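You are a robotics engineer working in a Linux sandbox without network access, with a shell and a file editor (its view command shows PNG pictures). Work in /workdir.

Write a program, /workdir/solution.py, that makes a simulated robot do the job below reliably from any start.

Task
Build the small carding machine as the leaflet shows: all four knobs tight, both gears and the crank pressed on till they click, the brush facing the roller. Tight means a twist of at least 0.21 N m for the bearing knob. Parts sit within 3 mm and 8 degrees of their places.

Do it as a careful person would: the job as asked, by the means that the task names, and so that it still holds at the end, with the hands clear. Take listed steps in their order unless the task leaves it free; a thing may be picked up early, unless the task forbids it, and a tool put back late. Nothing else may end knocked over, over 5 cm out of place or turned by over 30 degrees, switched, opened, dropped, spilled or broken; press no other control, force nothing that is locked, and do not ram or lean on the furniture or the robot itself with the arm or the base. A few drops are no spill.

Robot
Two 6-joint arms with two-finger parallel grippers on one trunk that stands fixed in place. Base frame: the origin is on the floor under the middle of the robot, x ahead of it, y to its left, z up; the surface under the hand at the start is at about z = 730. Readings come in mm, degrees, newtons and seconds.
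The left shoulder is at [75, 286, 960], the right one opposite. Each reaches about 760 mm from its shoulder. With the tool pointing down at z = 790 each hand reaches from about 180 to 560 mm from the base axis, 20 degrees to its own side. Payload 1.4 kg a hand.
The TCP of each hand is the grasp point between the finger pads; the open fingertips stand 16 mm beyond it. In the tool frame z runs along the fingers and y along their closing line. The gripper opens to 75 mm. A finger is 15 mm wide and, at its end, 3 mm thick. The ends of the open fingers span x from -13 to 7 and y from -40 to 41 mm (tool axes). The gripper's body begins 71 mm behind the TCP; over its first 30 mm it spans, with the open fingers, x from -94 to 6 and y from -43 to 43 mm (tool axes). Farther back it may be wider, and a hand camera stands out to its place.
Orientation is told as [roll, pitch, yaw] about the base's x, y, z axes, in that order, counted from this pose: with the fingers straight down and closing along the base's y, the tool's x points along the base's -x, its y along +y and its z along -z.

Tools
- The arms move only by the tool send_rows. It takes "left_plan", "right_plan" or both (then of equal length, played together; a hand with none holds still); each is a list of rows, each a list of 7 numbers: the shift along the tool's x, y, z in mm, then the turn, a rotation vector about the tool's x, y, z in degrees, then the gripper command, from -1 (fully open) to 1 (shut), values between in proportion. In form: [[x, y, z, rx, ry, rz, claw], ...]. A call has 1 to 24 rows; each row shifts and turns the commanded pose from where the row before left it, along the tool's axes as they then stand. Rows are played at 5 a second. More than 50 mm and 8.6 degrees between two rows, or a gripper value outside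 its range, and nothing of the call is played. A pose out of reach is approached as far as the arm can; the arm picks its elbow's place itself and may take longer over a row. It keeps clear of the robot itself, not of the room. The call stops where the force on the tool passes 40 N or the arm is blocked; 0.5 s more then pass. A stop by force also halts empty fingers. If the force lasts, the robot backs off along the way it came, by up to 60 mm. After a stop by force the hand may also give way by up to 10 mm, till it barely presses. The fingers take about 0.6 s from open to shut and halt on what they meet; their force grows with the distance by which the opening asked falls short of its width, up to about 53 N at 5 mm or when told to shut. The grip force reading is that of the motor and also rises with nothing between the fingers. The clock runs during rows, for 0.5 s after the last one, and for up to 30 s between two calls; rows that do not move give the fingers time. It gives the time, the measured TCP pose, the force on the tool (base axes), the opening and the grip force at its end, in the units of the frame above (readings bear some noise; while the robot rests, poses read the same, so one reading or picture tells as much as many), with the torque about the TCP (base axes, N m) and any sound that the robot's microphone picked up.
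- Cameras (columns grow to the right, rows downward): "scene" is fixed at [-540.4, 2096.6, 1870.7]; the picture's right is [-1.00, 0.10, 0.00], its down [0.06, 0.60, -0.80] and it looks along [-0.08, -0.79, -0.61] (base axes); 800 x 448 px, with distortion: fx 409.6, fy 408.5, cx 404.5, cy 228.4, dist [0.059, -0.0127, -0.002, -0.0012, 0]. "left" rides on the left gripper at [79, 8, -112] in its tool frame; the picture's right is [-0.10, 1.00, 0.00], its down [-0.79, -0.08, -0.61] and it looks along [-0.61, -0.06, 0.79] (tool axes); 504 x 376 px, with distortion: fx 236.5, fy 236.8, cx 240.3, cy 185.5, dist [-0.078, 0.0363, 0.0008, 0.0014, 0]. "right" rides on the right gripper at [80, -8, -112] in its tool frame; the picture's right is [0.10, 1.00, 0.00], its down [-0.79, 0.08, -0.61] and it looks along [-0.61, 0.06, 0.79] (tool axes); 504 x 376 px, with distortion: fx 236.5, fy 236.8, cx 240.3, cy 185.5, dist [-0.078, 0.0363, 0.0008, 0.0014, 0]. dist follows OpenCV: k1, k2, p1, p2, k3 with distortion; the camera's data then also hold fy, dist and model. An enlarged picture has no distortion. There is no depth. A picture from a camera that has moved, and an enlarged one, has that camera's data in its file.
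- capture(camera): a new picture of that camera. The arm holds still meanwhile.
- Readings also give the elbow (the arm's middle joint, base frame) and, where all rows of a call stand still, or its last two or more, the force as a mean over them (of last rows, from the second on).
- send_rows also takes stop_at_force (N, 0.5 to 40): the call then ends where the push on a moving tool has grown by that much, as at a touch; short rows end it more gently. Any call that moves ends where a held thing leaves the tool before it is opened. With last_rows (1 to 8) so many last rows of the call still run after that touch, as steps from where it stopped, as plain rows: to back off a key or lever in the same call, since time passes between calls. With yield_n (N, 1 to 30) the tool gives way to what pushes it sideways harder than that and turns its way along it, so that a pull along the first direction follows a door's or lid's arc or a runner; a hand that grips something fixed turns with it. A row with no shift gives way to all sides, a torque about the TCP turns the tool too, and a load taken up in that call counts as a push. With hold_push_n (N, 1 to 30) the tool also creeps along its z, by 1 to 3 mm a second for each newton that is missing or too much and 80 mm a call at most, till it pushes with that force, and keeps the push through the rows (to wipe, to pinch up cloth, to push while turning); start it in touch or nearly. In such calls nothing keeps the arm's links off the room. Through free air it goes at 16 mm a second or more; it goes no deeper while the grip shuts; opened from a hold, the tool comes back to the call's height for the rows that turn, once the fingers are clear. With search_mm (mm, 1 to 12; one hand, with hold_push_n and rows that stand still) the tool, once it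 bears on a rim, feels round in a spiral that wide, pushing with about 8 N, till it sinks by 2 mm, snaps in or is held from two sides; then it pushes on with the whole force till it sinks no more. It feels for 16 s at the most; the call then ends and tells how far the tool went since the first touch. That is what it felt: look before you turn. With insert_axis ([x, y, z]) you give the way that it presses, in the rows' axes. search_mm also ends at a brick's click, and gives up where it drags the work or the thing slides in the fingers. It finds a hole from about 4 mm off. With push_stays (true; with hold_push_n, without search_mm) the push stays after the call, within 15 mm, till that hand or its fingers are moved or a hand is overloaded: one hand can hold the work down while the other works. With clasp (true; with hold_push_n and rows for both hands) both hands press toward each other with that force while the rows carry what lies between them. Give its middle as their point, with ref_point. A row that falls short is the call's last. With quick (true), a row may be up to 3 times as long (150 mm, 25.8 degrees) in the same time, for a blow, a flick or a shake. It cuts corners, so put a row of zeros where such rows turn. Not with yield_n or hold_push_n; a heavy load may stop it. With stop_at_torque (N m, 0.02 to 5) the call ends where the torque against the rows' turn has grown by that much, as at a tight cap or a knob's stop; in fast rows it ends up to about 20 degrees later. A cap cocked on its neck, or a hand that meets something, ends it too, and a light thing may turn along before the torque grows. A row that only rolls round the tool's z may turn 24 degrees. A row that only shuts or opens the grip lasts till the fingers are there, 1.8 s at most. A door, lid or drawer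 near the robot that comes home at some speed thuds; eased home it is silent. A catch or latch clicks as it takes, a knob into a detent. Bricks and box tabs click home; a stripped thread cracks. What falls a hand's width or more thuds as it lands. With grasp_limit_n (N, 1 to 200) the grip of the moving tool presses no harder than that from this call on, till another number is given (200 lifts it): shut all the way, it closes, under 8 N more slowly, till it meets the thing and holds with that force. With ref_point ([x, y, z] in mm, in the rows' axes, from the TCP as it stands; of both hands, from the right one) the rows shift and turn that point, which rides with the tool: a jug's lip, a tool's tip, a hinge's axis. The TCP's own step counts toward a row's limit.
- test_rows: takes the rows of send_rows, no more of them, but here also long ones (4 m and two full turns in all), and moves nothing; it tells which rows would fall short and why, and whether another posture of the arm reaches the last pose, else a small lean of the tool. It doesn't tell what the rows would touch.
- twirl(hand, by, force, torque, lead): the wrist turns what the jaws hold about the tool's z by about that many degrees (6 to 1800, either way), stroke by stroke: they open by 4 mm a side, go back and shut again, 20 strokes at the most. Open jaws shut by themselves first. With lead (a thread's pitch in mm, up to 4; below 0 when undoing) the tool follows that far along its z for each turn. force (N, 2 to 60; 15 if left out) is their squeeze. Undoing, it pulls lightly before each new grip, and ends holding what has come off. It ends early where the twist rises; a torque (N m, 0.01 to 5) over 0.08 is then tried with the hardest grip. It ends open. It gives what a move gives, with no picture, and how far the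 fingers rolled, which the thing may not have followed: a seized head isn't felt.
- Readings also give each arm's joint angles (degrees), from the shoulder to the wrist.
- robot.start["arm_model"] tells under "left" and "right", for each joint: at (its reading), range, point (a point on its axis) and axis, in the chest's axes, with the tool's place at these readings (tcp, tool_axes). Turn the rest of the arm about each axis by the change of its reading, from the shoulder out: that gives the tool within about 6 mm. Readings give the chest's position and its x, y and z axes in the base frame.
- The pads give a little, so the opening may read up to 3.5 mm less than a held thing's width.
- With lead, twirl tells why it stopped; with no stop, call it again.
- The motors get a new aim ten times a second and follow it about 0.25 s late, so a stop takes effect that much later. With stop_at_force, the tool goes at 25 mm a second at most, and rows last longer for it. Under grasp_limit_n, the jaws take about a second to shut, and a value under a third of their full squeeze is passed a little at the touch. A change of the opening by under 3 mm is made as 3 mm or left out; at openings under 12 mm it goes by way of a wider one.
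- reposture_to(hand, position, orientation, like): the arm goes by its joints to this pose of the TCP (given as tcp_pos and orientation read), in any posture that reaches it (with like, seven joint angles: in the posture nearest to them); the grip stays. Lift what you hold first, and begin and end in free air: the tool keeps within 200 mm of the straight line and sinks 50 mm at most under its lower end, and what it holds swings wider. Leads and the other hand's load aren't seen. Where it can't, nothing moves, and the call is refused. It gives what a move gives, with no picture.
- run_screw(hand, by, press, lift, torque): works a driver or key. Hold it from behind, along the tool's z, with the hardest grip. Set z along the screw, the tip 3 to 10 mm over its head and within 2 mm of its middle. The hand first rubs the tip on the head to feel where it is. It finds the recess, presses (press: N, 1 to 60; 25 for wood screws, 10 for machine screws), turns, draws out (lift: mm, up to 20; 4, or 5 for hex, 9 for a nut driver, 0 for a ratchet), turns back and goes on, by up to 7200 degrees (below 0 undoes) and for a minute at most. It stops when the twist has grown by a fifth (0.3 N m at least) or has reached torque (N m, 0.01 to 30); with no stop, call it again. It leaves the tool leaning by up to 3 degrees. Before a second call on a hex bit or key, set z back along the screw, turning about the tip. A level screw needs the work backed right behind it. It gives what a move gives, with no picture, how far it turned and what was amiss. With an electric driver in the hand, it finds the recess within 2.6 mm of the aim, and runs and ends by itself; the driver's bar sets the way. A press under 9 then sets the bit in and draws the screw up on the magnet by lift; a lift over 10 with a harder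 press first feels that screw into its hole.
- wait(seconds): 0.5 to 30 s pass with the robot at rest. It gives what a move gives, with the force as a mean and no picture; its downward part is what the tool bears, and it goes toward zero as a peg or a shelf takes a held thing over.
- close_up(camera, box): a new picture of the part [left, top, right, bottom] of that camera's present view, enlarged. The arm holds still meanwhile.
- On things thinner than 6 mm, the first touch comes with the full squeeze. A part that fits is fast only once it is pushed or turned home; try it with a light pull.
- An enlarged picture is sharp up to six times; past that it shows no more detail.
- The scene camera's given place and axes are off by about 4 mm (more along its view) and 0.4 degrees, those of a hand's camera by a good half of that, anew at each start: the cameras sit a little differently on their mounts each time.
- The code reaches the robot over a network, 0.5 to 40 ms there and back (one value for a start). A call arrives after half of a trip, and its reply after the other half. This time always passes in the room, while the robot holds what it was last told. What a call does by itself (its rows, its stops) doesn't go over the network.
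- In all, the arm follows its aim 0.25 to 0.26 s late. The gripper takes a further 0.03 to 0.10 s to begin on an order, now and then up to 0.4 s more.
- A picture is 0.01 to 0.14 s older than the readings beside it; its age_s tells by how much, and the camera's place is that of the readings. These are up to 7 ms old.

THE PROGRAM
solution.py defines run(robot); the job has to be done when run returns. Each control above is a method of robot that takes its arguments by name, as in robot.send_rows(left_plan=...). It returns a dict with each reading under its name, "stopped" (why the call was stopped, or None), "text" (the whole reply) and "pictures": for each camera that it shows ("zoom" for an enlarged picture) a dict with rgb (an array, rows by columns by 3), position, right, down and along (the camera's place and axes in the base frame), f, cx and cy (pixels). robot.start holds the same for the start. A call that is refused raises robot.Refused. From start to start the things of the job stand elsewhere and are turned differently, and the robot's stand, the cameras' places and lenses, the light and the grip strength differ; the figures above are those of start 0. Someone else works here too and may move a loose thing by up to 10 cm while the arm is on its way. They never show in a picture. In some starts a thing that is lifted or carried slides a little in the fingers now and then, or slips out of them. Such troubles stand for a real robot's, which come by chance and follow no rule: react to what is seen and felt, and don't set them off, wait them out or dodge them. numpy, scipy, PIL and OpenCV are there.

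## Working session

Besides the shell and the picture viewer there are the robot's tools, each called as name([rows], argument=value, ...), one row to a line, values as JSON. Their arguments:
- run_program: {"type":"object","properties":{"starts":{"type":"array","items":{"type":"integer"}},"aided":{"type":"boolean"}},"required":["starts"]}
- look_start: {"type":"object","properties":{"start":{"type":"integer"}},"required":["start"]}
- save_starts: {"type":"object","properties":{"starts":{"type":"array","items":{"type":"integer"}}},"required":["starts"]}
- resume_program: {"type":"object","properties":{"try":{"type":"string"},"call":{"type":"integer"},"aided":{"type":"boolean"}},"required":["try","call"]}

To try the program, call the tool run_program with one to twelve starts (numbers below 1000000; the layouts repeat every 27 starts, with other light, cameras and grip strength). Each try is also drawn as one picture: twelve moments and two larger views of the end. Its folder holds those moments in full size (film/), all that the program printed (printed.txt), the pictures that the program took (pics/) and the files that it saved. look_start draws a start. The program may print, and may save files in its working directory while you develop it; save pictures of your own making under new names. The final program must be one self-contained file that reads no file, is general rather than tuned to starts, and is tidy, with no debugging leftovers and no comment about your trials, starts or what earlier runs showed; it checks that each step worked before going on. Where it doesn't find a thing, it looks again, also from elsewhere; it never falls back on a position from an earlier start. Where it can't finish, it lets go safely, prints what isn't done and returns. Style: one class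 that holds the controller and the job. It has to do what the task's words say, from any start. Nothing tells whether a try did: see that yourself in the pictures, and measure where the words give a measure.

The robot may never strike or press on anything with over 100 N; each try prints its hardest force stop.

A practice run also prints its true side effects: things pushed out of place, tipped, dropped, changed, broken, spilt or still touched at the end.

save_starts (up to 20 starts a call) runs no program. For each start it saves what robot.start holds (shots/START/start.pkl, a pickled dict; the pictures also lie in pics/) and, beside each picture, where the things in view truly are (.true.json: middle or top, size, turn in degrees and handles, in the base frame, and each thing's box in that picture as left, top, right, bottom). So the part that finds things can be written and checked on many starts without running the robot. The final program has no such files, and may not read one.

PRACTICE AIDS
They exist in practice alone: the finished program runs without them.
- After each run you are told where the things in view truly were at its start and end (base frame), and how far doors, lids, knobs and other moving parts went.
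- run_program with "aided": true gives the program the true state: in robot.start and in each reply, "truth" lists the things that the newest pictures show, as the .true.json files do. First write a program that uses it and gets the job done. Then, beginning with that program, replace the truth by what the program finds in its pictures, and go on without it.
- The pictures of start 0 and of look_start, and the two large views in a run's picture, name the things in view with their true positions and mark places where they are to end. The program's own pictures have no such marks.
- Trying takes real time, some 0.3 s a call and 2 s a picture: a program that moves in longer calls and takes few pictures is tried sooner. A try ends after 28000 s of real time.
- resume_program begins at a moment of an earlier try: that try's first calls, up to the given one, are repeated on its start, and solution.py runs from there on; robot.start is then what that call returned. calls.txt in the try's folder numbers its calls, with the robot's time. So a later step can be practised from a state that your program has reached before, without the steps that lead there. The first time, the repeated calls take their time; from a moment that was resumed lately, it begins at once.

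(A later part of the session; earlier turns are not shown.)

```bash
cd /workdir; cat dev/src/g_motion.py dev/src/d_state.py
```

```text
    # ------------------------------------------------------------ keeping clear

    def arm_shape(self, hand, q, opening=None):
        """Centres (..., n, 3) and radii of spheres that fill a hand and its arm."""
        local = hand_centres(self.opening(hand) if opening is None else opening)
        links, radii = arm_spheres(hand, q)
        centres = np.concatenate([carry(self.tool_at(hand, q), local), carry(self.base_error(hand), links)], -2)
        return centres, np.r_[HAND_SPHERES[:, 3], radii]

    def gaps(self, centres, radii, without=(), beyond=30.0):
        """The least distance from each set of spheres (m, n, 3) to the things on the bench."""
        points, radii = centres.reshape(-1, 3), np.broadcast_to(radii, centres.shape[:-1]).ravel()
        gap = np.full(len(points), beyond)
        for thing in self.things:
            if thing.lost or any(thing is t for t in without):
                continue
            model = thing.model
            local = carry(inverse(self.where(thing)), points)
            near = (np.abs(local - model.centre) - model.extent).max(1) < radii + beyond
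            for size in (radii <= 13, radii > 13):
                chosen = np.flatnonzero(near & size)
                if len(chosen):
                    found = distance(model, local[chosen], beyond + radii[chosen].max()) - radii[chosen]
                    gap[chosen] = np.minimum(gap[chosen], found)
        return gap.reshape(centres.shape[:-1]).min(-1)

    def arms_gap(self, centres, radii, other_centres, other_radii):
        """The least distance from each set of spheres (m, n, 3) to one other set."""
        gap = np.full(len(centres), np.inf)
        for centre, radius in zip(other_centres, other_radii):
            gap = np.minimum(gap, (length(centres - centre) - radii).min(-1) - radius)
        return gap

    def own_gap(self, hand, q, opening):
        """The room between a hand and the robot itself, both as it truly stands and as the robot reads it."""
        both = np.array([q, self.as_read(hand, q)])
        links, radii = arm_spheres(hand, both)
        bulk = HAND_SPHERES[:, 3] > 9
        centres = np.concatenate([carry(forward(hand, both)[0], hand_centres(opening)[..., bulk, :]), links[..., :1, :]], -2)
        sizes = np.r_[HAND_SPHERES[bulk, 3], radii[0]]
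        trunk = distance(TRUNK, centres.reshape(-1, 3)).reshape(centres.shape[:-1]) - sizes
        upper_arm = length(centres[0, :, -21:-1, None] - links[0, :, None, -3:]) - sizes[-21:-1, None] - radii[-3:]
        return np.minimum(trunk.min((0, 2)), upper_arm.min((1, 2)))

    def clearance(self, hand, q, opening=None, without=(), with_load=False, mind_other=False, beyond=30.0):
        """The room left round an arm at each of the joint angles q (m, 6)."""
        load, opening = self.arms[hand].load, self.opening(hand) if opening is None else opening
        centres, radii = self.arm_shape(hand, q, opening)
        gap = self.own_gap(hand, q, opening)
        if load and with_load:
            cloud = carry(self.tool_at(hand, q) @ load.local, load.model.cloud)
            gap = np.minimum(gap, distance(TRUNK, cloud.reshape(-1, 3)).reshape(len(q), -1).min(1))
            centres, radii = np.concatenate([centres, cloud], 1), np.pad(radii, (0, cloud.shape[1]))
        skipped = [*without, load] + ([] if mind_other else [self.arms[OTHER[hand]].load])
        gap = np.minimum(gap, self.gaps(centres, radii, skipped, beyond))
        if mind_other:
            other = self.arm_shape(OTHER[hand], self.joints(OTHER[hand]))
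            near = (length(other[0][:, None] - centres.reshape(-1, 3)[::7]).min(1) < 170) & (other[1] > 4)
            gap = np.minimum(gap, self.arms_gap(centres, radii, other[0][near], other[1][near]) - 10)
        return gap

    def lead_out(self, hand, q):
        """The nearest joint angles, a straight move up or back from q, that leave arm and load good room."""
        T, steps = self.tool_at(hand, q), np.arange(0, 130, 8.0)
        ways = unit(np.array([Z, -T[:3, 2], Z - T[:3, 2], -X, Z - X, Z + Y, Z - Y]))
        lines, room = self.joints_for(hand, shifted(T, steps[:, None] * ways[:, None]))
        gap = self.clearance(hand, lines.reshape(-1, 6), with_load=True, mind_other=True, beyond=25).reshape(room.shape)
        narrowest = np.minimum.accumulate(np.where((room > 2) | (steps == 0), gap, -np.inf), 1)
        merit = np.where(narrowest > min(gap[0, 0] - 0.7, 9), np.minimum(gap, 24) - 0.04 * steps, -np.inf)
        return lines.reshape(-1, 6)[merit.argmax()]

    def route(self, hand, start, goal, margin):
        """Joint angles to pass on the way to goal, such that arm and load keep a margin; None if there are none."""
        ends = forward(hand, [start, goal])[0]
        end_gaps = self.clearance(hand, np.array([start, goal]), with_load=True, mind_other=True)
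        stops = [start, goal, self.rest_joints(hand)]
        for T, rise, back in itertools.product(ends, (35, 80, 140, 210), (0, 0.6)):
            inward = unit((SHOULDER * [1, SIDE[hand], 1] - T[:3, 3]) * [1, 1, 0])
            q, room = backward(hand, shifted(T, rise * (Z + back * inward)))
            stops += [q] if room > 2 else []
        for T, back in itertools.product(ends, (40, 90)):
            q, room = backward(hand, T @ pose(-back * Z))
            stops += [q] if room > 2 else []
        for share in self.random.uniform(size=20):
            q = start + share * (goal - start) + self.random.normal(size=6) * 18 - [0, 20, 0, 0, 0, 0]
            stops += [q] if backward(hand, forward(hand, q)[0])[1] > 10 and q[2] > 25 else []
        stops = np.array(stops)
        roomy = self.clearance(hand, stops, with_load=True, mind_other=True) > margin
        vias = [k for k in range(2, len(stops)) if roomy[k]]
        cost = length((stops[:, None] - stops) * [1.5, 1.5, 1.2, 0.8, 0.8, 0.5]) + 8
        ways = [(0, *via, 1) for count in (0, 1, 2) for via in itertools.permutations(vias, count)]
        ways += [(0, a, 2, b, 1) for a, b in itertools.permutations(vias[1:], 2) if roomy[2]]
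        ways.sort(key=lambda way: cost[way[:-1], way[1:]].sum())
        free = {}

        def passable(a, b):
            if (a, b) not in free:
                q = np.linspace(stops[a], stops[b], int(cost[a, b] / 2.5) + 2)
                tools = forward(hand, q)[0]
                need = np.full(len(q), margin)
                for end, gap in zip(ends, end_gaps):
                    need = np.minimum(need, gap - 1 + 0.15 * length(tools[:, :3, 3] - end[:3, 3]))
                free[a, b] = (self.clearance(hand, q, with_load=True, mind_other=True, beyond=margin + 1) > need).all()
            return free[a, b]

        for way in ways:
            legs = list(zip(way, way[1:]))
            if len(free) < 150 and all(free.get(leg, True) for leg in legs) and all(passable(*leg) for leg in legs):
                return stops[list(way)]
        return None

    @staticmethod
    def rest_joints(hand):
        return backward(hand, pose([270, SIDE[hand] * 320, 1010], spin(1, -15) @ DOWN))[0]

    # ------------------------------------------------------------ moving

    def as_read(self, hand, q):
        """The joint readings at which the arm truly stands at q."""
        return q - self.joint_error(hand, q - self.joint_error(hand, q))

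    def play(self, hand, aims, opening=None, **options):
        """Set the fingers, then command a run of poses. Gives False where a twist or the arm's reach ended it."""
        arm = self.arms[hand]
        if opening is not None:
            arm.claw, aims = float(np.clip(1 - 2 * opening / FULL_OPENING, -1, 1)), [arm.aim, *aims]
        for first in range(0, len(aims), 24):
            chunk = np.asarray(aims[first:first + 24])
            before = np.concatenate([[arm.aim], chunk[:-1]])
            steps = inverse(before) @ chunk
            rows = np.c_[steps[:, :3, 3], Rotation.from_matrix(steps[:, :3, :3]).as_rotvec(degrees=True),
                         np.full(len(steps), arm.claw)]
            try:
                self.take_reading(self.robot.send_rows(**{hand + '_plan': rows.round(4).tolist()}, **options))
            except self.robot.Refused as refusal:
                raise Trouble(f'a move of the {hand} arm was refused: {refusal}') from refusal
            arm.aim, stopped = chunk[-1], self.reading['stopped']
            if stopped:
                arm.aim = self.read_pose(hand)
                if 'torque grew' not in stopped:
                    raise Trouble(stopped.split(';')[0])
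                return False
            short = re.search(r'out of reach.*?row (\d+).*?short by ([\d.]+) mm and ([\d.]+) deg', self.reading['text'])
            if short:
                row = int(short[1]) - 1
                back = difference(chunk[row], before[row])
                sizes = length(back.reshape(2, 3))
                share = sizes @ [float(short[2]), float(short[3])] / max(sizes @ sizes, 1e-9)
                arm.aim = nudged(chunk[row], min(share, 1) * back)
                return False
        return True

    def follow(self, hand, stops, pace):
        """Go through true joint angles in straight joint moves, easing in and out."""
        self.arms[hand].sag = np.zeros(6)
        stops = [backward(hand, self.arms[hand].aim)[0]] + [self.as_read(hand, q) for q in stops]
        q = np.concatenate([np.linspace(a, b, 40, endpoint=False) for a, b in zip(stops, stops[1:])] + [stops[-1:]])
        tools = forward(hand, q)[0]
        steps = difference(tools[:-1], tools[1:])
        effort = np.maximum.reduce([length(steps[:, :3]) / 36, length(steps[:, 3:]) / 7.5,
                                    np.abs(np.diff(q, axis=0)).max(1) / 8]) / pace
        done = np.r_[0, np.cumsum(effort + 1e-9)]
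        speeds = np.ones(int(done[-1]) + 3)
        speeds[[0, -2, -1]] = 0.5, 0.5, 0.2
        marks = np.cumsum(speeds) / speeds.sum() * done[-1]
        return self.play(hand, forward(hand, np.array([np.interp(marks, done, joint) for joint in q.T]).T)[0])

    def travel(self, hand, goal):
        """Like go_to, but the other arm makes room if it has to."""
        alone, together = (self.clearance(hand, goal[None], with_load=True, mind_other=minded)[0] for minded in (False, True))
        if together < min(alone, 25) and not self.arms[OTHER[hand]].load:
            self.rest(OTHER[hand])
        try:
            self.go_to(hand, goal)
        except Trouble:
            if self.reading['stopped'] or self.arms[OTHER[hand]].load:
                raise
            self.rest(OTHER[hand])
            self.go_to(hand, goal)

    def go_to(self, hand, goal):
        """Go to true joint angles by a clear way, with a straight run where start or end is tight."""
        start = self.joints(hand)
        ends = self.lead_out(hand, start), self.lead_out(hand, goal)
        for margin, pace in ((22, 1), (11, 0.4)):
            stops = self.route(hand, *ends, margin)
            if stops is not None:
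                break
        else:
            raise Trouble(f'there is no clear way for the {hand} arm')
        arrived = np.abs(stops[0] - start).max() < 0.3 or self.glide(hand, self.tool_at(hand, stops[0]), 14)
        arrived = arrived and self.follow(hand, stops[1:], pace)
        arrived = arrived and (np.abs(stops[-1] - goal).max() < 0.3 or self.glide(hand, self.tool_at(hand, goal), 10))
        if not arrived:
            raise Trouble(f'the {hand} arm was stopped on its way')

    def rest(self, hand):
        if np.abs(self.joints(hand) - self.rest_joints(hand)).max() > 4:
            self.go_to(hand, self.rest_joints(hand))
            if not self.arms[hand].load and length(difference(self.arms[hand].aim, self.read_pose(hand))) > 14:
                self.arms[hand].aim = self.read_pose(hand)

    def trace(self, hand, tools, efforts=0.0, **options):
        """Lead the tool through true poses that lie close together; efforts are added to the joints' aims."""
        q = self.as_read(hand, self.joints_for(hand, tools)[0]) + self.arms[hand].sag + efforts
        return self.play(hand, forward(hand, q)[0], **options)

    def effort(self, hand, force, point, q=None):
        """By how much the soft joints must be aimed beyond where they stand to exert a force at a point."""
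        _, points, axes = forward(hand, self.joints(hand) if q is None else q)
        return (np.cross(point - points, force) * axes).sum(1) / 1000 * (1 / STIFFNESS + USUAL_FLEX)

    def aimed(self, hand):
        """The true pose that the tool would have if nothing held it back."""
        q = backward(hand, self.arms[hand].aim)[0] - self.arms[hand].sag
        return self.tool_at(hand, q + self.joint_error(hand, q))

    def glide(self, hand, goal, step=8.0, **options):
        """Move the tool along a straight line."""
        start = self.aimed(hand)
        change = difference(start, goal)
        count = int(max(length(change[:3]), 2 * length(change[3:])) / step) + 1
        return self.trace(hand, nudged(start, np.outer(np.arange(1, count + 1) / count, change)), **options)

    def ease(self, hand, goal):
        """Take the aim straight through the joints to a pose near the tool, which lets any push fade."""
        start = backward(hand, self.arms[hand].aim)[0]
        end = self.as_read(hand, self.joints_for(hand, goal)[0]) + self.arms[hand].sag
        count = int(np.abs(end - start).max() / 2) + 2
        self.play(hand, forward(hand, np.linspace(start, end, count + 1)[1:])[0])

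    def settle(self, hand, goal, spots, tolerance, way=Z, lead=()):
        """Correct the aim till spots that ride on the tool stand within tolerance; along way counts less.

        With lead, the tool first creeps in from those distances along way, so that no joint has to turn back.
        """
        for short in [*lead] + [0] * (7 - len(lead) // 2):
            aim = shifted(goal, short * way)
            if length(difference(self.aimed(hand), aim)) > 0.2 and not self.glide(hand, aim):
                raise Trouble(f'the {hand} hand was stopped')
            here = self.where(hand)
            miss = carry(here, spots) - carry(aim, spots)
            excused = (0.75 if lead else 0.6) * np.outer(miss @ way, way)
            if not short and length(miss - excused).max() < tolerance:
                return
            wanted, reached = self.joints_for(hand, np.array([shifted(aim, excused.mean(0) * bool(lead)), here]))[0]
            self.arms[hand].sag = np.clip(self.arms[hand].sag + 0.75 * (wanted - reached), -4, 4)

    def fingers(self, hand, opening):
        self.play(hand, [], opening)

    def snap(self, hand, points=None, least=90):
        """A view from a hand's camera, enlarged to just hold the given points."""
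        lens = self.arms[hand].lens
        size = np.array(lens['rgb'].shape[1::-1])
        low, high = np.zeros(2), size
        if points is not None:
            seen = carry(inverse(self.camera(hand)), points)
            pixels = lens['f'] * seen[:, :2] / np.maximum(seen[:, 2:], 20) + [lens['cx'], lens['cy']]
            pixels = np.clip(pixels, 0, size)
            half = size / 2 * np.clip(((np.ptp(pixels, axis=0) + 24) / size).max(), least / size[0], 1)
            middle = np.clip((pixels.min(0) + pixels.max(0)) / 2, half, size - half)
            low, high = middle - half, middle + half
        picture = self.robot.close_up(camera=hand, box=[int(round(v)) for v in (*low, *high)])['pictures']['zoom']
        if self.bench.lost:
            self.balance(hand, picture)
        return self.prepare_view(hand, picture)

    def viewpoints(self, hand, points, ranges, through=(), unlike=(), faces=Z):
        """Joint angles from which the hand's camera sees the points, the best first.

        The things in through hide nothing. Lines of sight like those in unlike are avoided, and so are
        those that graze a plane with the normal faces.
        """
        arm, target = self.arms[hand], points.mean(0)
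        away, bearing, slant, roll = grid(ranges, np.arange(0, 360, 20), (12, 27, 42, 57, 72), (-60, -30, 0, 30, 60))
        R = spin(2, bearing) @ spin(1, -slant) @ DOWN @ spin(2, roll) @ spin(1, 17)
        sight = R @ spin(1, -17) @ Z
        q, room = self.joints_for(hand, pose(target - away[:, None] * sight - R @ arm.mount[:3, 3], R))
        cameras = self.tool_at(hand, q) @ arm.mount
        seen = carry(inverse(cameras), points)
        across, down = seen[..., 0] / seen[..., 2], seen[..., 1] / seen[..., 2]
        framed = (np.abs(across) < 1) & (down > -0.77) & (down < -0.12)
        cost = away / 250 + slant / 90 + length(q - self.joints(hand)) / 120
        cost += 5 * np.exp(-(sight @ faces / 0.35) ** 2)
        for earlier in unlike:
            cost += 2 * np.exp(-(length(sight - earlier) / 0.5) ** 2)
        chosen = np.flatnonzero((room > 20) & (cameras[:, 0, 3] > 150))
        chosen = chosen[np.argsort((cost - 4 * framed.mean(1))[chosen])[:150]]
        if len(chosen):
            chosen = chosen[self.clearance(hand, q[chosen], with_load=True, mind_other=True) > 25][:50]
        centres, radii = self.arm_shape(OTHER[hand], self.joints(OTHER[hand]))
        for k in chosen:
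            origin = cameras[k, :3, 3]
            rays = points - origin
            along = np.clip((centres - origin) @ rays.T / (rays ** 2).sum(1), 0, 1)
            free = (length(origin + along[..., None] * rays - centres[:, None]) > radii[:, None]).all(0)
            free &= self.first_hits(origin, rays, without=through)[0] > 1 - 3 / length(rays)
            cost[k] -= 5 * (framed[k] & free).mean()
        return q[chosen[np.argsort(cost[chosen])]]

    def look_at(self, hand, points, ranges, through=(), unlike=()):
        """Bring a hand's camera to a good place and take in a view of the points."""
        places = self.viewpoints(hand, points, ranges, through, unlike)
        if len(places) < 20 and not self.arms[OTHER[hand]].load:
            self.rest(OTHER[hand])
            places = self.viewpoints(hand, points, ranges, through, unlike)
        for q in places[:6]:
            try:
                self.travel(hand, q)
            except Trouble:
                continue
            view = self.snap(hand, points)
            self.absorb([view])
            view.sight = unit(points.mean(0) - self.camera(hand)[:3, 3])
            return self.keep(view)
        raise Trouble(f'the {hand} camera has no place to look from')

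# ---------------------------------------------------------------- the controller and the job

# An arm's part of the filter state: joint offsets, joint flex per N m, arm mount, camera mount, and what holds
# for the present posture only: the joints' play and a shift of the tool.
OFFSET, FLEX, BASE, MOUNT, PLAY, SHIFT = (slice(k, k + 6) for k in range(0, 36, 6))
PASSING = slice(PLAY.start, None)
USUAL_FLEX = np.array([0, 0.05, 0.05, 0.5, 0.7, 0.7])
ARM_DOUBT = np.r_[[1.5, 1.5, 1.5, 3, 3, 3], 0.4 * USUAL_FLEX + 0.001, [3.0] * 3, [1.2] * 3, [1.6] * 3, [0.3] * 3,
                  [0.1, 0.07, 0.07, 0.13, 0.13, 0.15], [1.1] * 3]

TRIES = 6  # how often a seat is tried before the job is given up
FOUND = 0.55  # the share of its edges that must show for a thing to count as seen
SLIP = np.array([1.2, 0.15, 1.2, 0.4, 2.5, 0.4])  # how a held part may have moved in the fingers between two looks
BUDGE = np.array([0.6, 0.6, 0, 0, 0, 0.15])  # how the frame may have moved after a touch


class Trouble(Exception):
    """A step did not go as planned."""


class CardingMachineBuilder:
    def __init__(self, robot):
        self.robot = robot
        self.reading = robot.start
        self.random = np.random.default_rng(0)
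        self.things = []
        self.seats = leaflet()
        self.clicked = False
        self.cov = np.zeros((0, 0))
        self.arms = {}
        for hand in SIDE:
            lens = robot.start['pictures'][hand]
            read = self.read_pose(hand)
            self.arms[hand] = SimpleNamespace(
                slot=self.new_slot(ARM_DOUBT), errors=np.zeros(len(ARM_DOUBT)), lens=lens, gain=np.ones(3),
                mount=inverse(read) @ self.picture_pose(lens), aim=read, sag=np.zeros(6), claw=-1.0, load=None, width=0.0,
                joints=self.read_joints(hand))
        self.bench = self.add_thing('bench', None, np.eye(4), [25, 30, 3, 0.1, 0.1, 3])
        self.frame = self.add_thing('frame', self.bench, FRAME_HOME, [1, 1, 0.1, 0.05, 0.05, 0.3])
        for kind, place in HOLDERS:
            self.add_thing(kind, self.bench, pose(place), [0.7, 0.7, 0.3, 1, 1, 1])

    # ------------------------------------------------------------ what is believed

    def new_slot(self, doubt):
        start = len(self.cov)
        self.cov = np.pad(self.cov, (0, len(doubt)))
        self.cov[start:, start:] = np.diag(np.square(doubt))
        return slice(start, len(self.cov))

    def add_thing(self, kind, parent, local, doubt):
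        """Enter a thing that rides on parent: a thing, a hand's name, or None for the room."""
        thing = SimpleNamespace(kind=kind, model=MODELS[kind], parent=parent, local=local, slot=self.new_slot(doubt),
                                lost=True, checked=True, left_at=None, support=0.0, mass=0.0, evidence=0.0)
        self.things.append(thing)
        return thing

    def believe(self, thing, parent, local, doubt):
        """Replace what is known of a thing's place."""
        thing.parent, thing.local, thing.lost = parent, local, False
        self.cov[thing.slot] = self.cov[:, thing.slot] = 0
        self.loosen(thing, doubt)

    def loosen(self, thing, doubt, pivot=None):
        """Add doubt along and about the parent's axes; the turns are about the pivot or the thing's origin."""
        spread = np.diag(np.array(doubt, float))
        if pivot is not None:
            spread[:3, 3:] = np.cross(np.radians(spread[3:, 3:]), thing.local[:3, 3] - pivot).T
        self.cov[thing.slot, thing.slot] += spread @ spread.T

    def mistrust(self, hand):
        """Allow for the tool standing much farther from its readings than is usual."""
        entries = np.arange(len(self.cov))[self.arms[hand].slot][PASSING]
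        self.cov[entries, entries] += np.square(4 * ARM_DOUBT[PASSING])

    def read_pose(self, hand):
        R = Rotation.from_euler('xyz', self.reading[hand + '_orientation'], degrees=True).as_matrix()
        return pose(self.reading[hand + '_tcp_pos'], R @ DOWN)

    def read_joints(self, hand):
        return np.delete(self.reading[hand + '_joint angles'], 2)

    def opening(self, hand):
        return self.reading[hand + '_width']

    @staticmethod
    def picture_pose(picture):
        u, _, vt = np.linalg.svd(np.column_stack([picture['right'], picture['down'], picture['along']]))
        return pose(picture['position'], u @ vt)

    def joint_error(self, hand, q):
        errors = self.arms[hand].errors
        return errors[OFFSET] + errors[PLAY] + (USUAL_FLEX + errors[FLEX]) * weight_torques(hand, q)

    def base_error(self, hand):
        shoulder, errors = pose(SHOULDER * [1, SIDE[hand], 1]), self.arms[hand].errors
        return shifted(nudged(shoulder, errors[BASE]), errors[SHIFT]) @ inverse(shoulder)

    def tool_at(self, hand, q):
        return self.base_error(hand) @ forward(hand, q)[0]

    def joints_for(self, hand, tools):
        """True joint angles for true tool poses, and the room that is left, also to what the robot reads."""
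        q, room = backward(hand, inverse(self.base_error(hand)) @ tools)
        return q, np.minimum(room, slack(q - self.arms[hand].errors[OFFSET]))

    def joints(self, hand):
        q = self.read_joints(hand)
        return q + self.joint_error(hand, q)

    def where(self, what):
        """The true pose of a thing or of a hand's tool."""
        if what is None:
            return np.eye(4)
        if isinstance(what, str):
            read, true = forward(what, [self.read_joints(what), self.joints(what)])[0]
            return self.base_error(what) @ true @ inverse(read) @ self.read_pose(what)
        return self.where(what.parent) @ what.local

    def sensitivity(self, what):
        """How a thing or a tool moves with each entry of the filter state, as twists."""
        M = np.zeros((6, len(self.cov)))
        if isinstance(what, str):
            _, points, axes = forward(what, self.joints(what))
            each = np.radians(np.c_[np.cross(points, axes), axes]).T
            flex = each * weight_torques(what, self.read_joints(what))
            M[:, self.arms[what].slot] = np.c_[each, flex, twists(points[0]), np.zeros((6, 6)), each, np.eye(6, 3)]
        elif what is not None:
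            parent = self.where(what.parent)
            M = self.sensitivity(what.parent)
            M[:, what.slot] = twists((parent @ what.local)[:3, 3], parent[:3, :3])
        return M

    def camera(self, hand):
        arm = self.arms[hand]
        return self.where(hand) @ nudged(arm.mount, arm.errors[MOUNT])

    def camera_sensitivity(self, hand):
        M = self.sensitivity(hand)
        M[:, self.arms[hand].slot][:, MOUNT] = twists(self.camera(hand)[:3, 3], self.where(hand)[:3, :3])
        return M

    def correct(self, change):
        for arm in self.arms.values():
            arm.errors = arm.errors + change[arm.slot]
        for thing in self.things:
            if change[thing.slot].any():
                thing.local = nudged(thing.local, change[thing.slot])

    def snapshot(self):
        return self.cov.copy(), [a.errors for a in self.arms.values()], [t.local for t in self.things]

    def restore(self, snapshot):
        self.cov = snapshot[0].copy()
        for arm, errors in zip(self.arms.values(), snapshot[1]):
            arm.errors = errors
        for thing, local in zip(self.things, snapshot[2]):
            thing.local = local

    def take_reading(self, reply):
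        """Keep a move's readings. What was learned for one posture fades as the joints turn."""
        self.reading = reply
        self.clicked |= 'snap' in reply.get('heard', '')
        for hand, arm in self.arms.items():
            q = self.read_joints(hand)
            travel = np.abs(q - arm.joints)
            keep = np.exp(-np.r_[travel / 6 + travel.max() / 30, [travel[:3].max() / 60] * 3])
            entries = np.arange(len(self.cov))[arm.slot][PASSING]
            arm.joints, arm.errors = q, arm.errors.copy()
            arm.errors[PASSING] *= keep
            self.cov[entries] *= keep[:, None]
            self.cov[:, entries] *= keep
            self.cov[entries, entries] += (1 - keep ** 2) * ARM_DOUBT[PASSING] ** 2
```

```bash
cd /workdir; cat dev/src/e_vision.py; cat dev/tracing.py
```

```text
    # ------------------------------------------------------------ seeing

    def prepare_view(self, hand, picture):
        """A picture with its colours balanced, and a mask of what the hands cover."""
        rgb = (picture['rgb'] * self.arms[hand].gain).astype(np.float32)
        view = SimpleNamespace(hand=hand, rgb=rgb, f=picture['f'], blurred={}, on_bench=None,
                               centre=np.array([picture['cx'], picture['cy']]), size=np.array(rgb.shape[1::-1]))
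        view.covered = np.zeros(rgb.shape[:2], np.uint8)
        to_camera = inverse(self.camera(hand))
        for owner in SIDE:
            pieces = [carry(to_camera @ self.where(owner), p) for p in hand_outline(self.opening(owner))]
            if owner != hand:
                centres, radii = self.arm_shape(owner, self.joints(owner))
                ring = spin(2, np.arange(0, 360, 45)) @ X
                pieces += [c + 1.1 * r * ring for c, r in zip(carry(to_camera, centres), radii) if c[2] > r > 10]
            for piece in pieces:
                if piece[:, 2].max() > 10:
                    corners = self.project(view, np.maximum(piece, [-np.inf, -np.inf, 10]))
                    cv2.fillConvexPoly(view.covered, cv2.convexHull(corners.astype(np.int32)), 1)
        view.covered = cv2.dilate(view.covered, np.ones((5, 5), np.uint8))
        return view

    def balance(self, hand, picture):
        """Set a camera's colour gains by the green of the board."""
        tone = tones(picture['rgb'])
        green = (tone[..., 1] < 0) & (tone[..., 2] - tone[..., 1] > 0.12) & (np.abs(tone[..., 0] - 4.55) < 0.55)
        if green.mean() > 0.02:
            self.arms[hand].gain = BOARD_COLOUR / np.median(picture['rgb'][green], axis=0)

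    def keep(self, view):
        """Tie a view to the bench, so that it stays of use when the arm has moved on."""
        view.on_bench = inverse(self.where(self.bench)) @ self.camera(view.hand)
        return view

    def eye(self, view):
        return self.camera(view.hand) if view.on_bench is None else self.where(self.bench) @ view.on_bench

    @staticmethod
    def project(view, points):
        return view.f * points[..., :2] / np.maximum(points[..., 2:], 1) + view.centre

    @staticmethod
    def in_view(view, pixels):
        inside = ((pixels > 2) & (pixels < view.size - 3)).all(-1)
        column, row = np.moveaxis(np.where(inside[..., None], pixels, 0).astype(int), -1, 0)
        return inside & (view.covered[row, column] == 0)

    def first_hits(self, origin, rays, own=None, own_shapes=None, without=()):
        """How far along each ray the known things are met, and the stuff met there."""
        depth, stuff = cast(TRUNK, origin, rays).min(1), np.full(len(rays), STUFF['any'])
        ways = unit(rays)
        for thing in self.things:
            if thing.lost or any(thing is t for t in without):
                continue
            T, model = self.where(thing), thing.model
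            middle = carry(T, [model.centre])[0] - origin
            near = np.flatnonzero(middle @ middle - (ways @ middle) ** 2 < model.extent @ model.extent)
            if len(near):
                enter = cast(model, (origin - T[:3, 3]) @ T[:3, :3], rays[near] @ T[:3, :3])
                if thing is own:
                    enter[np.arange(len(near)), own_shapes[near]] = np.inf
                first = enter.min(1)
                nearer = first < depth[near]
                depth[near[nearer]] = first[nearer]
                stuff[near[nearer]] = model.stuff[enter.argmin(1)[nearer]]
        return depth, stuff

    def outline(self, view, thing, spacing):
        """Points along the edges of a thing that the view should show, about spacing pixels apart."""
        camera, T, edges = self.eye(view), self.where(thing), thing.model.edges
        relative = inverse(camera) @ T
        point = carry(relative, edges['point'])
        pixel = self.project(view, point)
        stride = np.maximum(spacing * point[:, 2] / view.f / edges['step'], 1)
        chosen = (point[:, 2] > 25) & ((edges['place'] + stride / 2) % stride < 1)
        chosen &= (np.abs(pixel - view.size / 2) < view.size).all(1)
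        if not chosen.any():
            return None
        point, e = point[chosen], {name: column[chosen] for name, column in edges.items()}
        tangent, first, second = (e[name] @ relative[:3, :3].T for name in ('tangent', 'first', 'second'))
        sight = unit(point)
        outward = unit(np.cross(tangent, sight))
        outward *= np.where((outward * (first + second)).sum(1) < 0, -1, 1)[:, None]
        facing = -np.stack([(first * sight).sum(1), (second * sight).sum(1)])
        limb, flat = length(first) == 0, e['radius'] == 0
        crease = (facing.min(0) > 0.08) & ~flat
        graze = np.where(limb, np.minimum(e['radius'] / length(point), 1), 0)[:, None]
        core, point = point, point + e['radius'][:, None] * np.where(crease[:, None], unit(first + second), outward - graze * sight)
        pixel = self.project(view, point)
        shown = (limb | flat | (facing.max(0) > 0.03)) & self.in_view(view, pixel)
        shown &= length(np.cross(tangent, sight)) > 0.15
        if not shown.any():
            return None
        core, point, tangent, outward, pixel, crease = (v[shown] for v in (core, point, tangent, outward, pixel, crease))
        e = {name: column[shown] for name, column in e.items()}
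        scale = view.f / point[:, 2]
        beside = point + outward * (2 / scale + 0.2)[:, None]
        depth, behind = self.first_hits(camera[:3, 3], beside @ camera[:3, :3].T, thing, e['shape'])
        shown = (1 - depth) * length(point) < np.where(e['radius'] == 0, 0.6, 1.5) + 4 / scale
        way = unit(self.project(view, point + 0.1 * tangent) - pixel)
        normal = way[:, ::-1] * [1, -1]
        normal *= np.sign(((self.project(view, beside) - pixel) * normal).sum(1))[:, None]
        gradient = np.c_[normal, -(normal * point[:, :2]).sum(1) / point[:, 2]] * scale[:, None] @ camera[:3, :3].T
        inner = thing.model.stuff[e['shape']]
        outer = np.where(crease, inner, behind)
        contrast = length((STUFF_TONES[inner] - STUFF_TONES[outer]).mean(1) * [1, 1.5, 1.5])
        found = dict(pixel=pixel, normal=normal, scale=scale, inner=inner, outer=outer, edge=e['edge'],
                     sharp=e['sharp'], worth=np.minimum(e['sharp'] + 0.3, 1) * np.clip(0.25 + contrast, 0, 1),
                     lever=np.c_[gradient, np.cross(carry(camera, core), gradient)])
        return SimpleNamespace(**{name: v[shown] for name, v in found.items()}) if shown.sum() > 2 else None

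    @staticmethod
    def edge_profiles(view, line, step):
        """How much the picture looks like each expected edge, at 41 places across it."""
        if step not in view.blurred:
            view.blurred[step] = cv2.GaussianBlur(view.rgb, (0, 0), max(0.6 * step, 0.5))
        across = np.arange(-24, 25)[:, None] * step * line.normal[:, None]
        colours = 0
        for aside in (-1.5, 0, 1.5):
            at = (line.pixel + aside * max(step, 1) * line.normal[:, ::-1] * [1, -1])[:, None] + across
            at = at.astype(np.float32)
            colours = colours + cv2.remap(view.blurred[step], at[..., 0], at[..., 1], cv2.INTER_LINEAR,
                                          borderMode=cv2.BORDER_REPLICATE) / 3
        fine = step < 1
        slope = length(gaussian_filter1d(np.sqrt(colours + 8), 1.7 if fine else 1, axis=1, order=1))[:, 4:-4]
        slope *= 2 if fine else 1
        reach = 4 if fine else 2
        tone = tones(colours)
        inner = np.exp(-mismatch(tone[:, 4 - reach:45 - reach], line.inner[:, None]).min(-1) / 16)
        outer = np.exp(-mismatch(tone[:, 4 + reach:45 + reach], line.outer[:, None]).min(-1) / 16)
        likeness = slope ** 2 / (slope ** 2 + 0.3 ** 2) * (0.1 + 0.9 * inner) * (0.3 + 0.7 * outer)
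        peak = np.zeros(slope.shape, bool)
        peak[:, 1:-1] = (slope[:, 1:-1] > slope[:, :-2]) & (slope[:, 1:-1] >= slope[:, 2:])
        peak &= slope > 0.4 * maximum_filter1d(slope, 9, axis=1)
        before, after = np.roll(slope, 1, 1), np.roll(slope, -1, 1)
        between = 0.5 * (before - after) / np.minimum(before - 2 * slope + after, -1e-6)
        return likeness * peak, (np.arange(-20, 21) + np.clip(between, -0.5, 0.5)) * step

    def gather(self, views, things, spacing):
        """The outlines of things in views, each with the pixels it moves by per entry of the state."""
        lines = []
        for view in views:
            seeing = self.camera_sensitivity(view.hand) if view.on_bench is None else self.sensitivity(self.bench)
            for thing in things:
                line = self.outline(view, thing, spacing)
                if line:
                    line.view, line.thing = view, thing
                    line.J = line.lever @ (self.sensitivity(thing) - seeing)
                    lines.append(line)
        return lines

    def rough_fit(self, lines, step, start):
        """The change of state, among those the filter finds plausible, that lays most edges on the picture's."""
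        J, worth = (np.concatenate([getattr(line, name) for line in lines]) for name in ('J', 'worth'))
        likeness = np.concatenate([self.edge_profiles(line.view, line, step)[0] for line in lines])
        used = np.flatnonzero(J.any(0))
        values, vectors = np.linalg.eigh(self.cov[np.ix_(used, used)])
        root = vectors * np.sqrt(np.maximum(values, 0))
        moves = J[:, used] @ root
        power, ways = np.linalg.eigh(moves.T @ moves / len(J))
        power, ways = np.sqrt(np.maximum(power[-10:], 1e-9)) / step, ways[:, -10:]
        moves = moves @ ways / step
        origin = ways.T @ np.linalg.lstsq(root, start[used], rcond=1e-6)[0]
        best, rows = np.zeros((1, len(power))), 41 * np.arange(len(J))
        for spread, blur in ((9, 3), (4, 2.5), (2.5, 2), (1.5, 1.5), (1, 1.2), (0.6, 1), (0.3, 1)):
            score = gaussian_filter1d(likeness, blur, axis=1, mode='constant') * 2.5 * blur
            score = np.minimum(score, 1)
            score = (score - score.mean(1, keepdims=True)) * worth[:, None]
            score[:, [0, -1]] = 0
            jitter = self.random.normal(size=(400, len(power))) * np.minimum(spread / power, 0.35 * np.sqrt(spread))
            tries = np.r_[best, best[self.random.integers(len(best), size=400)] + jitter]
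            places = np.clip(np.rint(tries @ moves.T).astype(int) + 20, 0, 40)
            merit = score.ravel()[rows + places].sum(1) - 0.004 * worth.sum() * ((tries + origin) ** 2).sum(1)
            best = tries[np.argsort(-merit)[:25]]
        change = np.zeros(len(self.cov))
        change[used] = root @ ways @ best[0]
        return change

    def fine_fit(self, lines, start, widths):
        """Least squares on the nearest edges. Gives the change of state and the information gained."""
        J, sharp, scale = (np.concatenate([getattr(line, name) for line in lines]) for name in ('J', 'sharp', 'scale'))
        likeness, place = map(np.concatenate, zip(*[self.edge_profiles(line.view, line, 0.5) for line in lines]))
        edge = np.concatenate([1000 * k + line.edge for k, line in enumerate(lines)])
        owner = edge // 1000
        change, rows, used = np.zeros(len(self.cov)), np.arange(len(J)), np.flatnonzero(J.any(0))
        flaw = (0.3 ** 2 + (0.15 * scale) ** 2) / sharp ** 2
        trust = np.ones(len(lines))
        for width in widths:
            tolerance = np.sqrt(width ** 2 + flaw)[:, None]
            fit = likeness * np.exp(-0.5 * ((place - (J @ change)[:, None]) / tolerance) ** 2)
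            nearest = fit.argmax(1)
            hit = fit[rows, nearest]
            for k, line in enumerate(lines):
                found = np.minimum(hit[owner == k] / 0.5, 1)
                line.mass, line.hits = line.worth.sum(), line.worth @ found
                line.evidence = (line.worth / (1 + np.bincount(line.edge)[line.edge] / 8)) @ (found - 0.4)
                trust[k] = np.clip((line.hits / line.mass - 0.25) / 0.2, 0.02, 1)
            hit = np.minimum(hit / 0.5, 1) ** 2 * trust[owner]
            weight = hit / (0.5 ** 2 + (1 + np.bincount(edge, hit)[edge] / 3) * flaw)
            weighted = J[:, used].T * weight
            information = weighted @ J[:, used]
            pull = weighted @ place[rows, nearest] + information @ start[used]
            gain = self.cov[:, used] @ np.linalg.inv(np.eye(len(used)) + information @ self.cov[np.ix_(used, used)])
            change = gain @ pull - start
        return change, gain @ information @ self.cov[used]

    def match(self, views, things):
        """Fit things to views together. Gives the share of their edges that was found, and how many were due."""
        lines = self.gather(views, things, 12)
        if not lines:
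            return 0.0, 0.0
        J = np.concatenate([line.J for line in lines])
        spread = np.percentile(np.sqrt(((J @ self.cov) * J).sum(1)), 80)
        total = np.zeros(len(self.cov))
        steps = [s for s in (8, 4, 2, 1) if spread > 3.5 * s] + [0.5] * int(spread > 1.5)
        for step in steps:
            change = self.rough_fit(lines, step, total)
            self.correct(change)
            total += change
            lines = self.gather(views, things, 9) or lines
        for widths in ((2.5, 2, 1.5), (1.5, 1, 1)):
            lines = self.gather(views, things, 5) or lines
            change, learned = self.fine_fit(lines, total, widths)
            self.correct(change)
            total += change
        self.cov = self.cov - (learned + learned.T) / 2
        for thing in things:
            own = [line for line in lines if line.thing is thing]
            thing.mass = sum(line.mass for line in own)
            thing.support = sum(line.hits for line in own) / max(thing.mass, 1e-9)
            thing.evidence = sum(line.evidence for line in own)
        mass = sum(line.mass for line in lines)
        return sum(line.hits for line in lines) / mass, mass

    def doubt(self, thing):
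        """How far (mm) a thing's outline may be off on its parent."""
        variance = np.diag(self.cov)[thing.slot]
        return np.sqrt(variance[:3].sum() + variance[3:].sum() * np.radians(length(thing.model.extent)) ** 2 / 3)

    def with_riders(self, thing):
        """A thing, and the parts that are mounted on it."""
        return [thing] + [place.part for place in self.seats if place.part and place.part.parent is thing]

    def attempt(self, views, things, least):
        """Match things to views, and keep the outcome only if its support is at least so high."""
        before = self.snapshot()
        support, mass = self.match(views, things)
        if support < least or mass < 5:
            self.restore(before)
        return support, mass

    def absorb(self, views):
        """Update all beliefs by new views: first on what is well known, then thing by thing."""
        present = [t for t in self.things if not t.lost]
        for thing in present:
            thing.support = thing.mass = 0.0
        vague = [self.with_riders(t) for t in present
                 if isinstance(t.parent, str) or t.parent is not None and self.doubt(t) > 3]
        firm = [t for t in present if not any(t is other for group in vague for other in group)]
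        before = self.snapshot()
        support, mass = self.attempt(views, firm, 0.45)
        if support < FOUND and mass > 60:
            usual = self.snapshot()
            self.restore(before)
            for hand in {view.hand for view in views}:
                self.mistrust(hand)
            if self.match(views, firm)[0] < max(support + 0.05, 0.45):
                self.restore(usual)
        for group in vague:
            self.attempt(views, group, 0.45)

"""dev-only tracing subclass"""
from dbg import *
import traceback
def f1(v): return '['+' '.join('%.1f'%x for x in np.ravel(v))+']'
class Counter:
    def __init__(s,r): s.r=r;s.n=0;s.spent={};s.t0=time.time();s.start=r.start;s.Refused=r.Refused
    def __getattr__(s,k):
        f=getattr(s.r,k)
        def g(**kw):
            s.n+=1;t=time.time();r=f(**kw);s.spent[k]=s.spent.get(k,0)+time.time()-t
            odd={a:v for a,v in r.items() if k!='close_up' and not a.startswith(('left','right','chest','stop')) and a not in ('stopped','text','time_s','pictures','truth')}
            lines=[l for l in r.get('text','').split('\n') if l and not l.startswith(('left','right','chest','time_s'))] if k!='close_up' else []
            if odd:
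                with open('log.txt','a') as out: print('%4d       ODD'%s.n,k,odd,file=out)
            return r
        return g
class Traced(CardingMachineBuilder):
    depth=0;pics=True;npic=0
    def log(s,*a):
        with open('log.txt','a') as f: print('%4d %5.0f'%(s.robot.n,s.reading['time_s']),' '*s.depth+' '.join(str(x) for x in a),file=f)
    def absorb(s,views):
        c0={v.hand:s.camera(v.hand) for v in views};l0=[t.local for t in s.things]
        super().absorb(views)
        show=[(t,l) for t,l in zip(s.things,l0) if isinstance(t.parent,str) or t is s.focus or t is s.frame]
        s.npic+=1
        s.log('look#%d'%s.npic,''.join(v.hand[0] for v in views),'cam',*[f1(difference(c0[h],s.camera(h))[:3]) for h in c0],*['| %s %.2f/%.0f %s'%(t.kind,t.support,t.mass,f1(difference(l,t.local)) if t is not s.frame else '') for t,l in show])
        if s.pics:
            os.makedirs('o',exist_ok=True);ims=[overlay(s,v) for v in views]
            cv2.imwrite('o/%03d.jpg'%s.npic,np.hstack(ims))
    focus=None
    def knob_height(s,*a):
        r=super().knob_height(*a);s.log('height %.2f'%r);return r
    def best_stroke(s,*a):
        r=super().best_stroke(*a);s.log('stroke',r[0],r[2],f1(r[1][0,:3,2]));return r
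    def play(s,hand,aims,opening=None,**o):
        r=super().play(hand,aims,opening,**o)
        if not r: s.log('STOP',hand,(s.reading['stopped'] or '')[11:80],'F',f1(s.reading['left_ft_force']),f1(s.reading['right_ft_force']),'' if s.reading['stopped'] else [l for l in s.reading['text'].split('\n') if 'reach' in l] if not r else '','q',f1(s.read_joints(hand)))
        return r
    def settle(s,hand,goal,spots,tol,way=Z,lead=()):
        n=s.robot.n;super().settle(hand,goal,spots,tol,way,lead);s.log('settle',hand,s.robot.n-n,'miss',f1(carry(s.where(hand),spots)-carry(goal,spots)))
    def stir(s,hand,goal,way,radius,p,f):
        a=difference(goal,s.where(hand));super().stir(hand,goal,way,radius,p,f);s.log('stir',radius,f1(a),'->',f1(difference(goal,s.where(hand))))
    def plan(s,thing,starts,ends):
        r=super().plan(thing,starts,ends);s.log('plan',thing.kind,'%.1f'%r[0].cost if r else 'NONE',*['%s at%s z%s'%(h.hand,f1(h.tool[:3,3]),f1(h.tool[:3,2])) for h in r]);return r
    def fingers(s,hand,o):
        super().fingers(hand,o);s.log('fingers',hand,'%.0f'%o,'->',s.opening(hand))
    def offset(s,thing,place):
        r=super().offset(thing,place)
        if sys._getframe(1).f_code.co_name not in ("way_out","tell","screw","knob_height","review","press"): s.log('offset short',f1(r[0]),'entry',place.entry,'aside',f1(r[1]))
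        return r
    def find(s,thing,views,near=None):
        r=super().find(thing,views,near);s.log('find',thing.kind,r,'%.2f'%thing.support,f1(carry(thing.local,[thing.model.centre])+[540,-30,739]),'up',f1(thing.local[:3,2]));return r
    def truth(s,hand,thing,words,at=None,size=25):
        c=carry(s.where(thing),[thing.model.centre]);c0=c if at is None else np.array([at])
        sv=s.robot.r.close_up;got={}
        def cu(**k): got['r']=sv(**k);return got['r']
        s.robot.close_up=cu;s.snap(hand,c0+size*CUBE,20);del s.robot.close_up
        s.log('names',[t['name'] for t in got['r'].get('truth',[])])
        for t in got['r'].get('truth',[]):
            if any(w in t['name'] for w in words): s.log('TRUTH',{k:v for k,v in t.items() if k!='box'})
        s.log('BELIEF',f1(c),'frame',f1(s.where(s.frame)[:3,3]))
    def bear(s,hand,tool,face,n):
        e=s.effort(hand,-face[:3,2]*max(n),face[:3,3]);r=super().bear(hand,tool,face,n);s.log('bear',hand,max(n),'z',f1(tool[:3,2]),'effort',f1(e),'F',f1(s.reading[hand+'_ft_force']),f1(difference(tool,s.where(hand))));return r
    def best_guise(s,thing,trial,views):
        s.trials=[trial];r=super().best_guise(thing,trial,views)
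        if len(s.trials)>1: s.log('guises',thing.kind,*['%s%.1f(%.1f)'%('*'*(t is r),t.evidence,s.notch_evidence(thing,t.pose,views)) for t in s.trials])
        s.trials=[];return r
    def try_pose(s,*a):
        r=super().try_pose(*a);s.trials=getattr(s,'trials',[])[-4:]+[r];return r
    def mistrust(s,hand):
        s.log('mistrust',hand);super().mistrust(hand)
    def stud_grip(s,stud,way):
        r=super().stud_grip(stud,way);s.log('stud',f1(stud),'way',f1(way),r[0],'at',f1(r[1][:3,3]),'z',f1(r[1][:3,2]),'y',f1(r[1][:3,1]));return r
    def trace(s,hand,tools,efforts=0.0,**o):
        r=super().trace(hand,tools,efforts,**o)
        if sys._getframe(1).f_code.co_name=='drag': s.log('drawn; left',f1(difference(s.where(hand),tools[-1])),'effort',f1(np.atleast_2d(efforts)[-1]),'F',f1(s.reading[hand+'_ft_force']))
        return r
    def fit_part(s,place):
        s.checkpoint(place.name if not hasattr(place,'tried') else place.name+' again');place.tried=1;return super().fit_part(place)
    def checkpoint(s,name):
        s.log('real %.0f'%(time.time()-s.robot.t0),{k:round(v) for k,v in s.robot.spent.items()});s.log('CHECKPOINT',name);save(s,'cp_%s.pkl'%name.replace(' ','_'),n=s.robot.n)
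def wrap(name):
    def f(s,*a,**k):
        d=[x.name if hasattr(x,'name') else x.kind if hasattr(x,'kind') else x for x in a if isinstance(x,str) or hasattr(x,'kind')]
        for x in a:
            if hasattr(x,'slot'): s.focus=x
        s.log('>',name,*d);s.depth+=1
        try:
            r=getattr(CardingMachineBuilder,name)(s,*a,**k)
            if name=='find_frame': s.log('frame at',f1(difference(FRAME_HOME,s.frame.local)))
            return r
        except Trouble as e:
            if not getattr(e,'told',0): s.log('TROUBLE',e);e.told=1;s.troubles=getattr(s,'troubles',0)+1;save(s,'cp_t%d.pkl'%s.troubles,n=s.robot.n);s.log('CHECKPOINT t%d'%s.troubles)
            raise
        finally: s.depth-=1
    setattr(Traced,name,f)
for n in 'find_frame check clear_away move_frame mount put_down inspect survey grasp hand_over engage release review screw press drag recover relocate'.split():
    if hasattr(CardingMachineBuilder,n): wrap(n)
def begin(robot,cp=None):
    r=Counter(robot)
    if not cp: return Traced(r)
    b,x=load(cp,r,Traced);r.n=x.n;b.depth=0
    fresh=leaflet()
    for a,c in zip(fresh,b.seats): a.part=c.part
    b.seats=fresh;b.clicked=False
    return b
```

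```bash
cd /workdir; ls runs | tail -20; grep -E "find |guises" runs/050_start15/log.txt | cut -c1-170 | head -60; cat dev/t8.py; cat dev/lg.sh
```

```text
040_start22
041_start22
042_start22
043_start22
044_start22
045_start22
046_start22
047_start12
047_start25
048_start0
048_start12
048_start3
048_start5
049_start0
050_start0
050_start15
050_start17
050_start2
050_start20
050_start6
  20    26  guises chute *40.4(0.0) 26.4(0.0)
  20    26  find chute True 0.69 [484.6 74.9 749.1] up [-0.0 0.0 1.0]
  20    26  find brush True 0.73 [437.9 -39.7 756.2] up [0.8 -0.0 0.6]
  20    26  find block False 0.53 [540.0 -30.0 741.7] up [0.0 0.0 1.0]
  20    26  guises block -3.2(-6.7) *-1.3(-2.6) -1.4(0.0) -2.1(-2.6)
  20    26  find block True 0.45 [333.7 23.8 744.1] up [-1.0 0.0 -0.2]
  20    26  guises cap *46.4(1.0) 5.3(-4.2) 32.9(-10.3) 3.4(-4.6)
  20    26  find cap True 0.97 [545.1 -387.9 743.1] up [-0.0 -0.0 1.0]
  20    26  guises cap *27.6(9.7) 14.1(2.8) 13.3(-2.4) 12.1(0.5)
  20    26  find cap True 0.87 [580.1 -488.2 739.0] up [0.0 -1.0 -0.0]
  20    26  find knob True 0.85 [544.8 -169.2 756.0] up [0.0 0.0 1.0]
  20    26  find knob True 0.81 [376.1 242.4 755.7] up [-0.0 0.0 1.0]
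  20    26  find knob True 0.87 [403.8 149.9 756.3] up [0.0 0.0 1.0]
  20    26  find knob True 0.85 [417.1 -347.0 755.8] up [-0.0 -0.0 1.0]
  36    76  guises block 51.8(-0.1) 32.9(18.5) *92.9(47.5) 33.5(17.5)
  36    76  find block True 0.75 [545.1 327.9 749.7] up [-0.0 -0.0 1.0]
  40    90  find brush True 0.70 [437.1 -40.0 756.4] up [0.8 -0.0 0.6]
  44    98  guises block *90.5(58.3) 22.9(20.4) 2.8(-1.9) 23.3(21.3)
  44    98  find block True 0.77 [545.0 327.8 750.1] up [-0.0 0.0 1.0]
  48   108  find block False 0.29 [335.1 23.8 743.8] up [-1.0 0.0 -0.1]
  52   114  find block False 0.29 [335.1 23.8 743.9] up [-1.0 0.0 -0.1]
  68   137   find block False 0.38 [335.1 23.8 743.8] up [-1.0 0.0 -0.1]
  84   165   find block False 0.24 [335.1 23.8 743.8] up [-1.0 0.0 -0.1]
 100   196   guises block *158.4(87.1) 57.4(38.5) 60.4(-2.2) 59.3(34.8)
 100   196   find block True 0.74 [544.9 375.9 750.1] up [-0.0 0.0 1.0]
 104   208  guises cap *38.4(7.9) 4.4(-0.9) 21.8(-6.5) 8.0(2.3)
 104   208  find cap True 0.80 [545.0 -388.2 743.7] up [0.0 -0.0 1.0]
 108   216  guises cap *40.8(18.9) 8.3(9.6) 21.4(2.3) -0.7(0.4)
 108   216  find cap True 0.74 [579.8 -488.0 739.5] up [0.0 -1.0 -0.0]
from tracing import *
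import glob
def off(f):
    b,x=load(glob.glob('/workdir/runs/'+f)[0]);fresh=leaflet()
    for a,c in zip(fresh,b.seats): a.part=c.part
    b.seats=fresh;return b
if __name__=='__main__':
  b=off('044*/cp_crank.pkl')
  for k in (17,18,19):
    place=b.seats[k];thing=b.named(place.kind)[0]
    ends=b.end_costs(thing,place);st=b.start_costs(thing);g=GRIPS[place.kind]
    for h in SIDE: print(place.name,h,np.isfinite(ends[h]).sum(),ends[h].min().round(1),np.isfinite(st[h]).sum())
    for i in range(3):
        r=b.plan(thing,st,ends);print('%.1f'%r[0].cost,*['%s w%.0f at%s z%s'%(h.hand,h.width,f1(h.tool[:3,3]),f1(h.tool[:3,2])) for h in r])
#!/bin/bash
d=$(ls -d /workdir/runs/$1*|tail -1); grep -v "settle\|fingers\|CHECKPOINT" $d/log.txt | sed -E 's/ cam (\[[^]]*\] ?)+//; s/  +\|/ |/g' | cut -c1-${2:-170}
```

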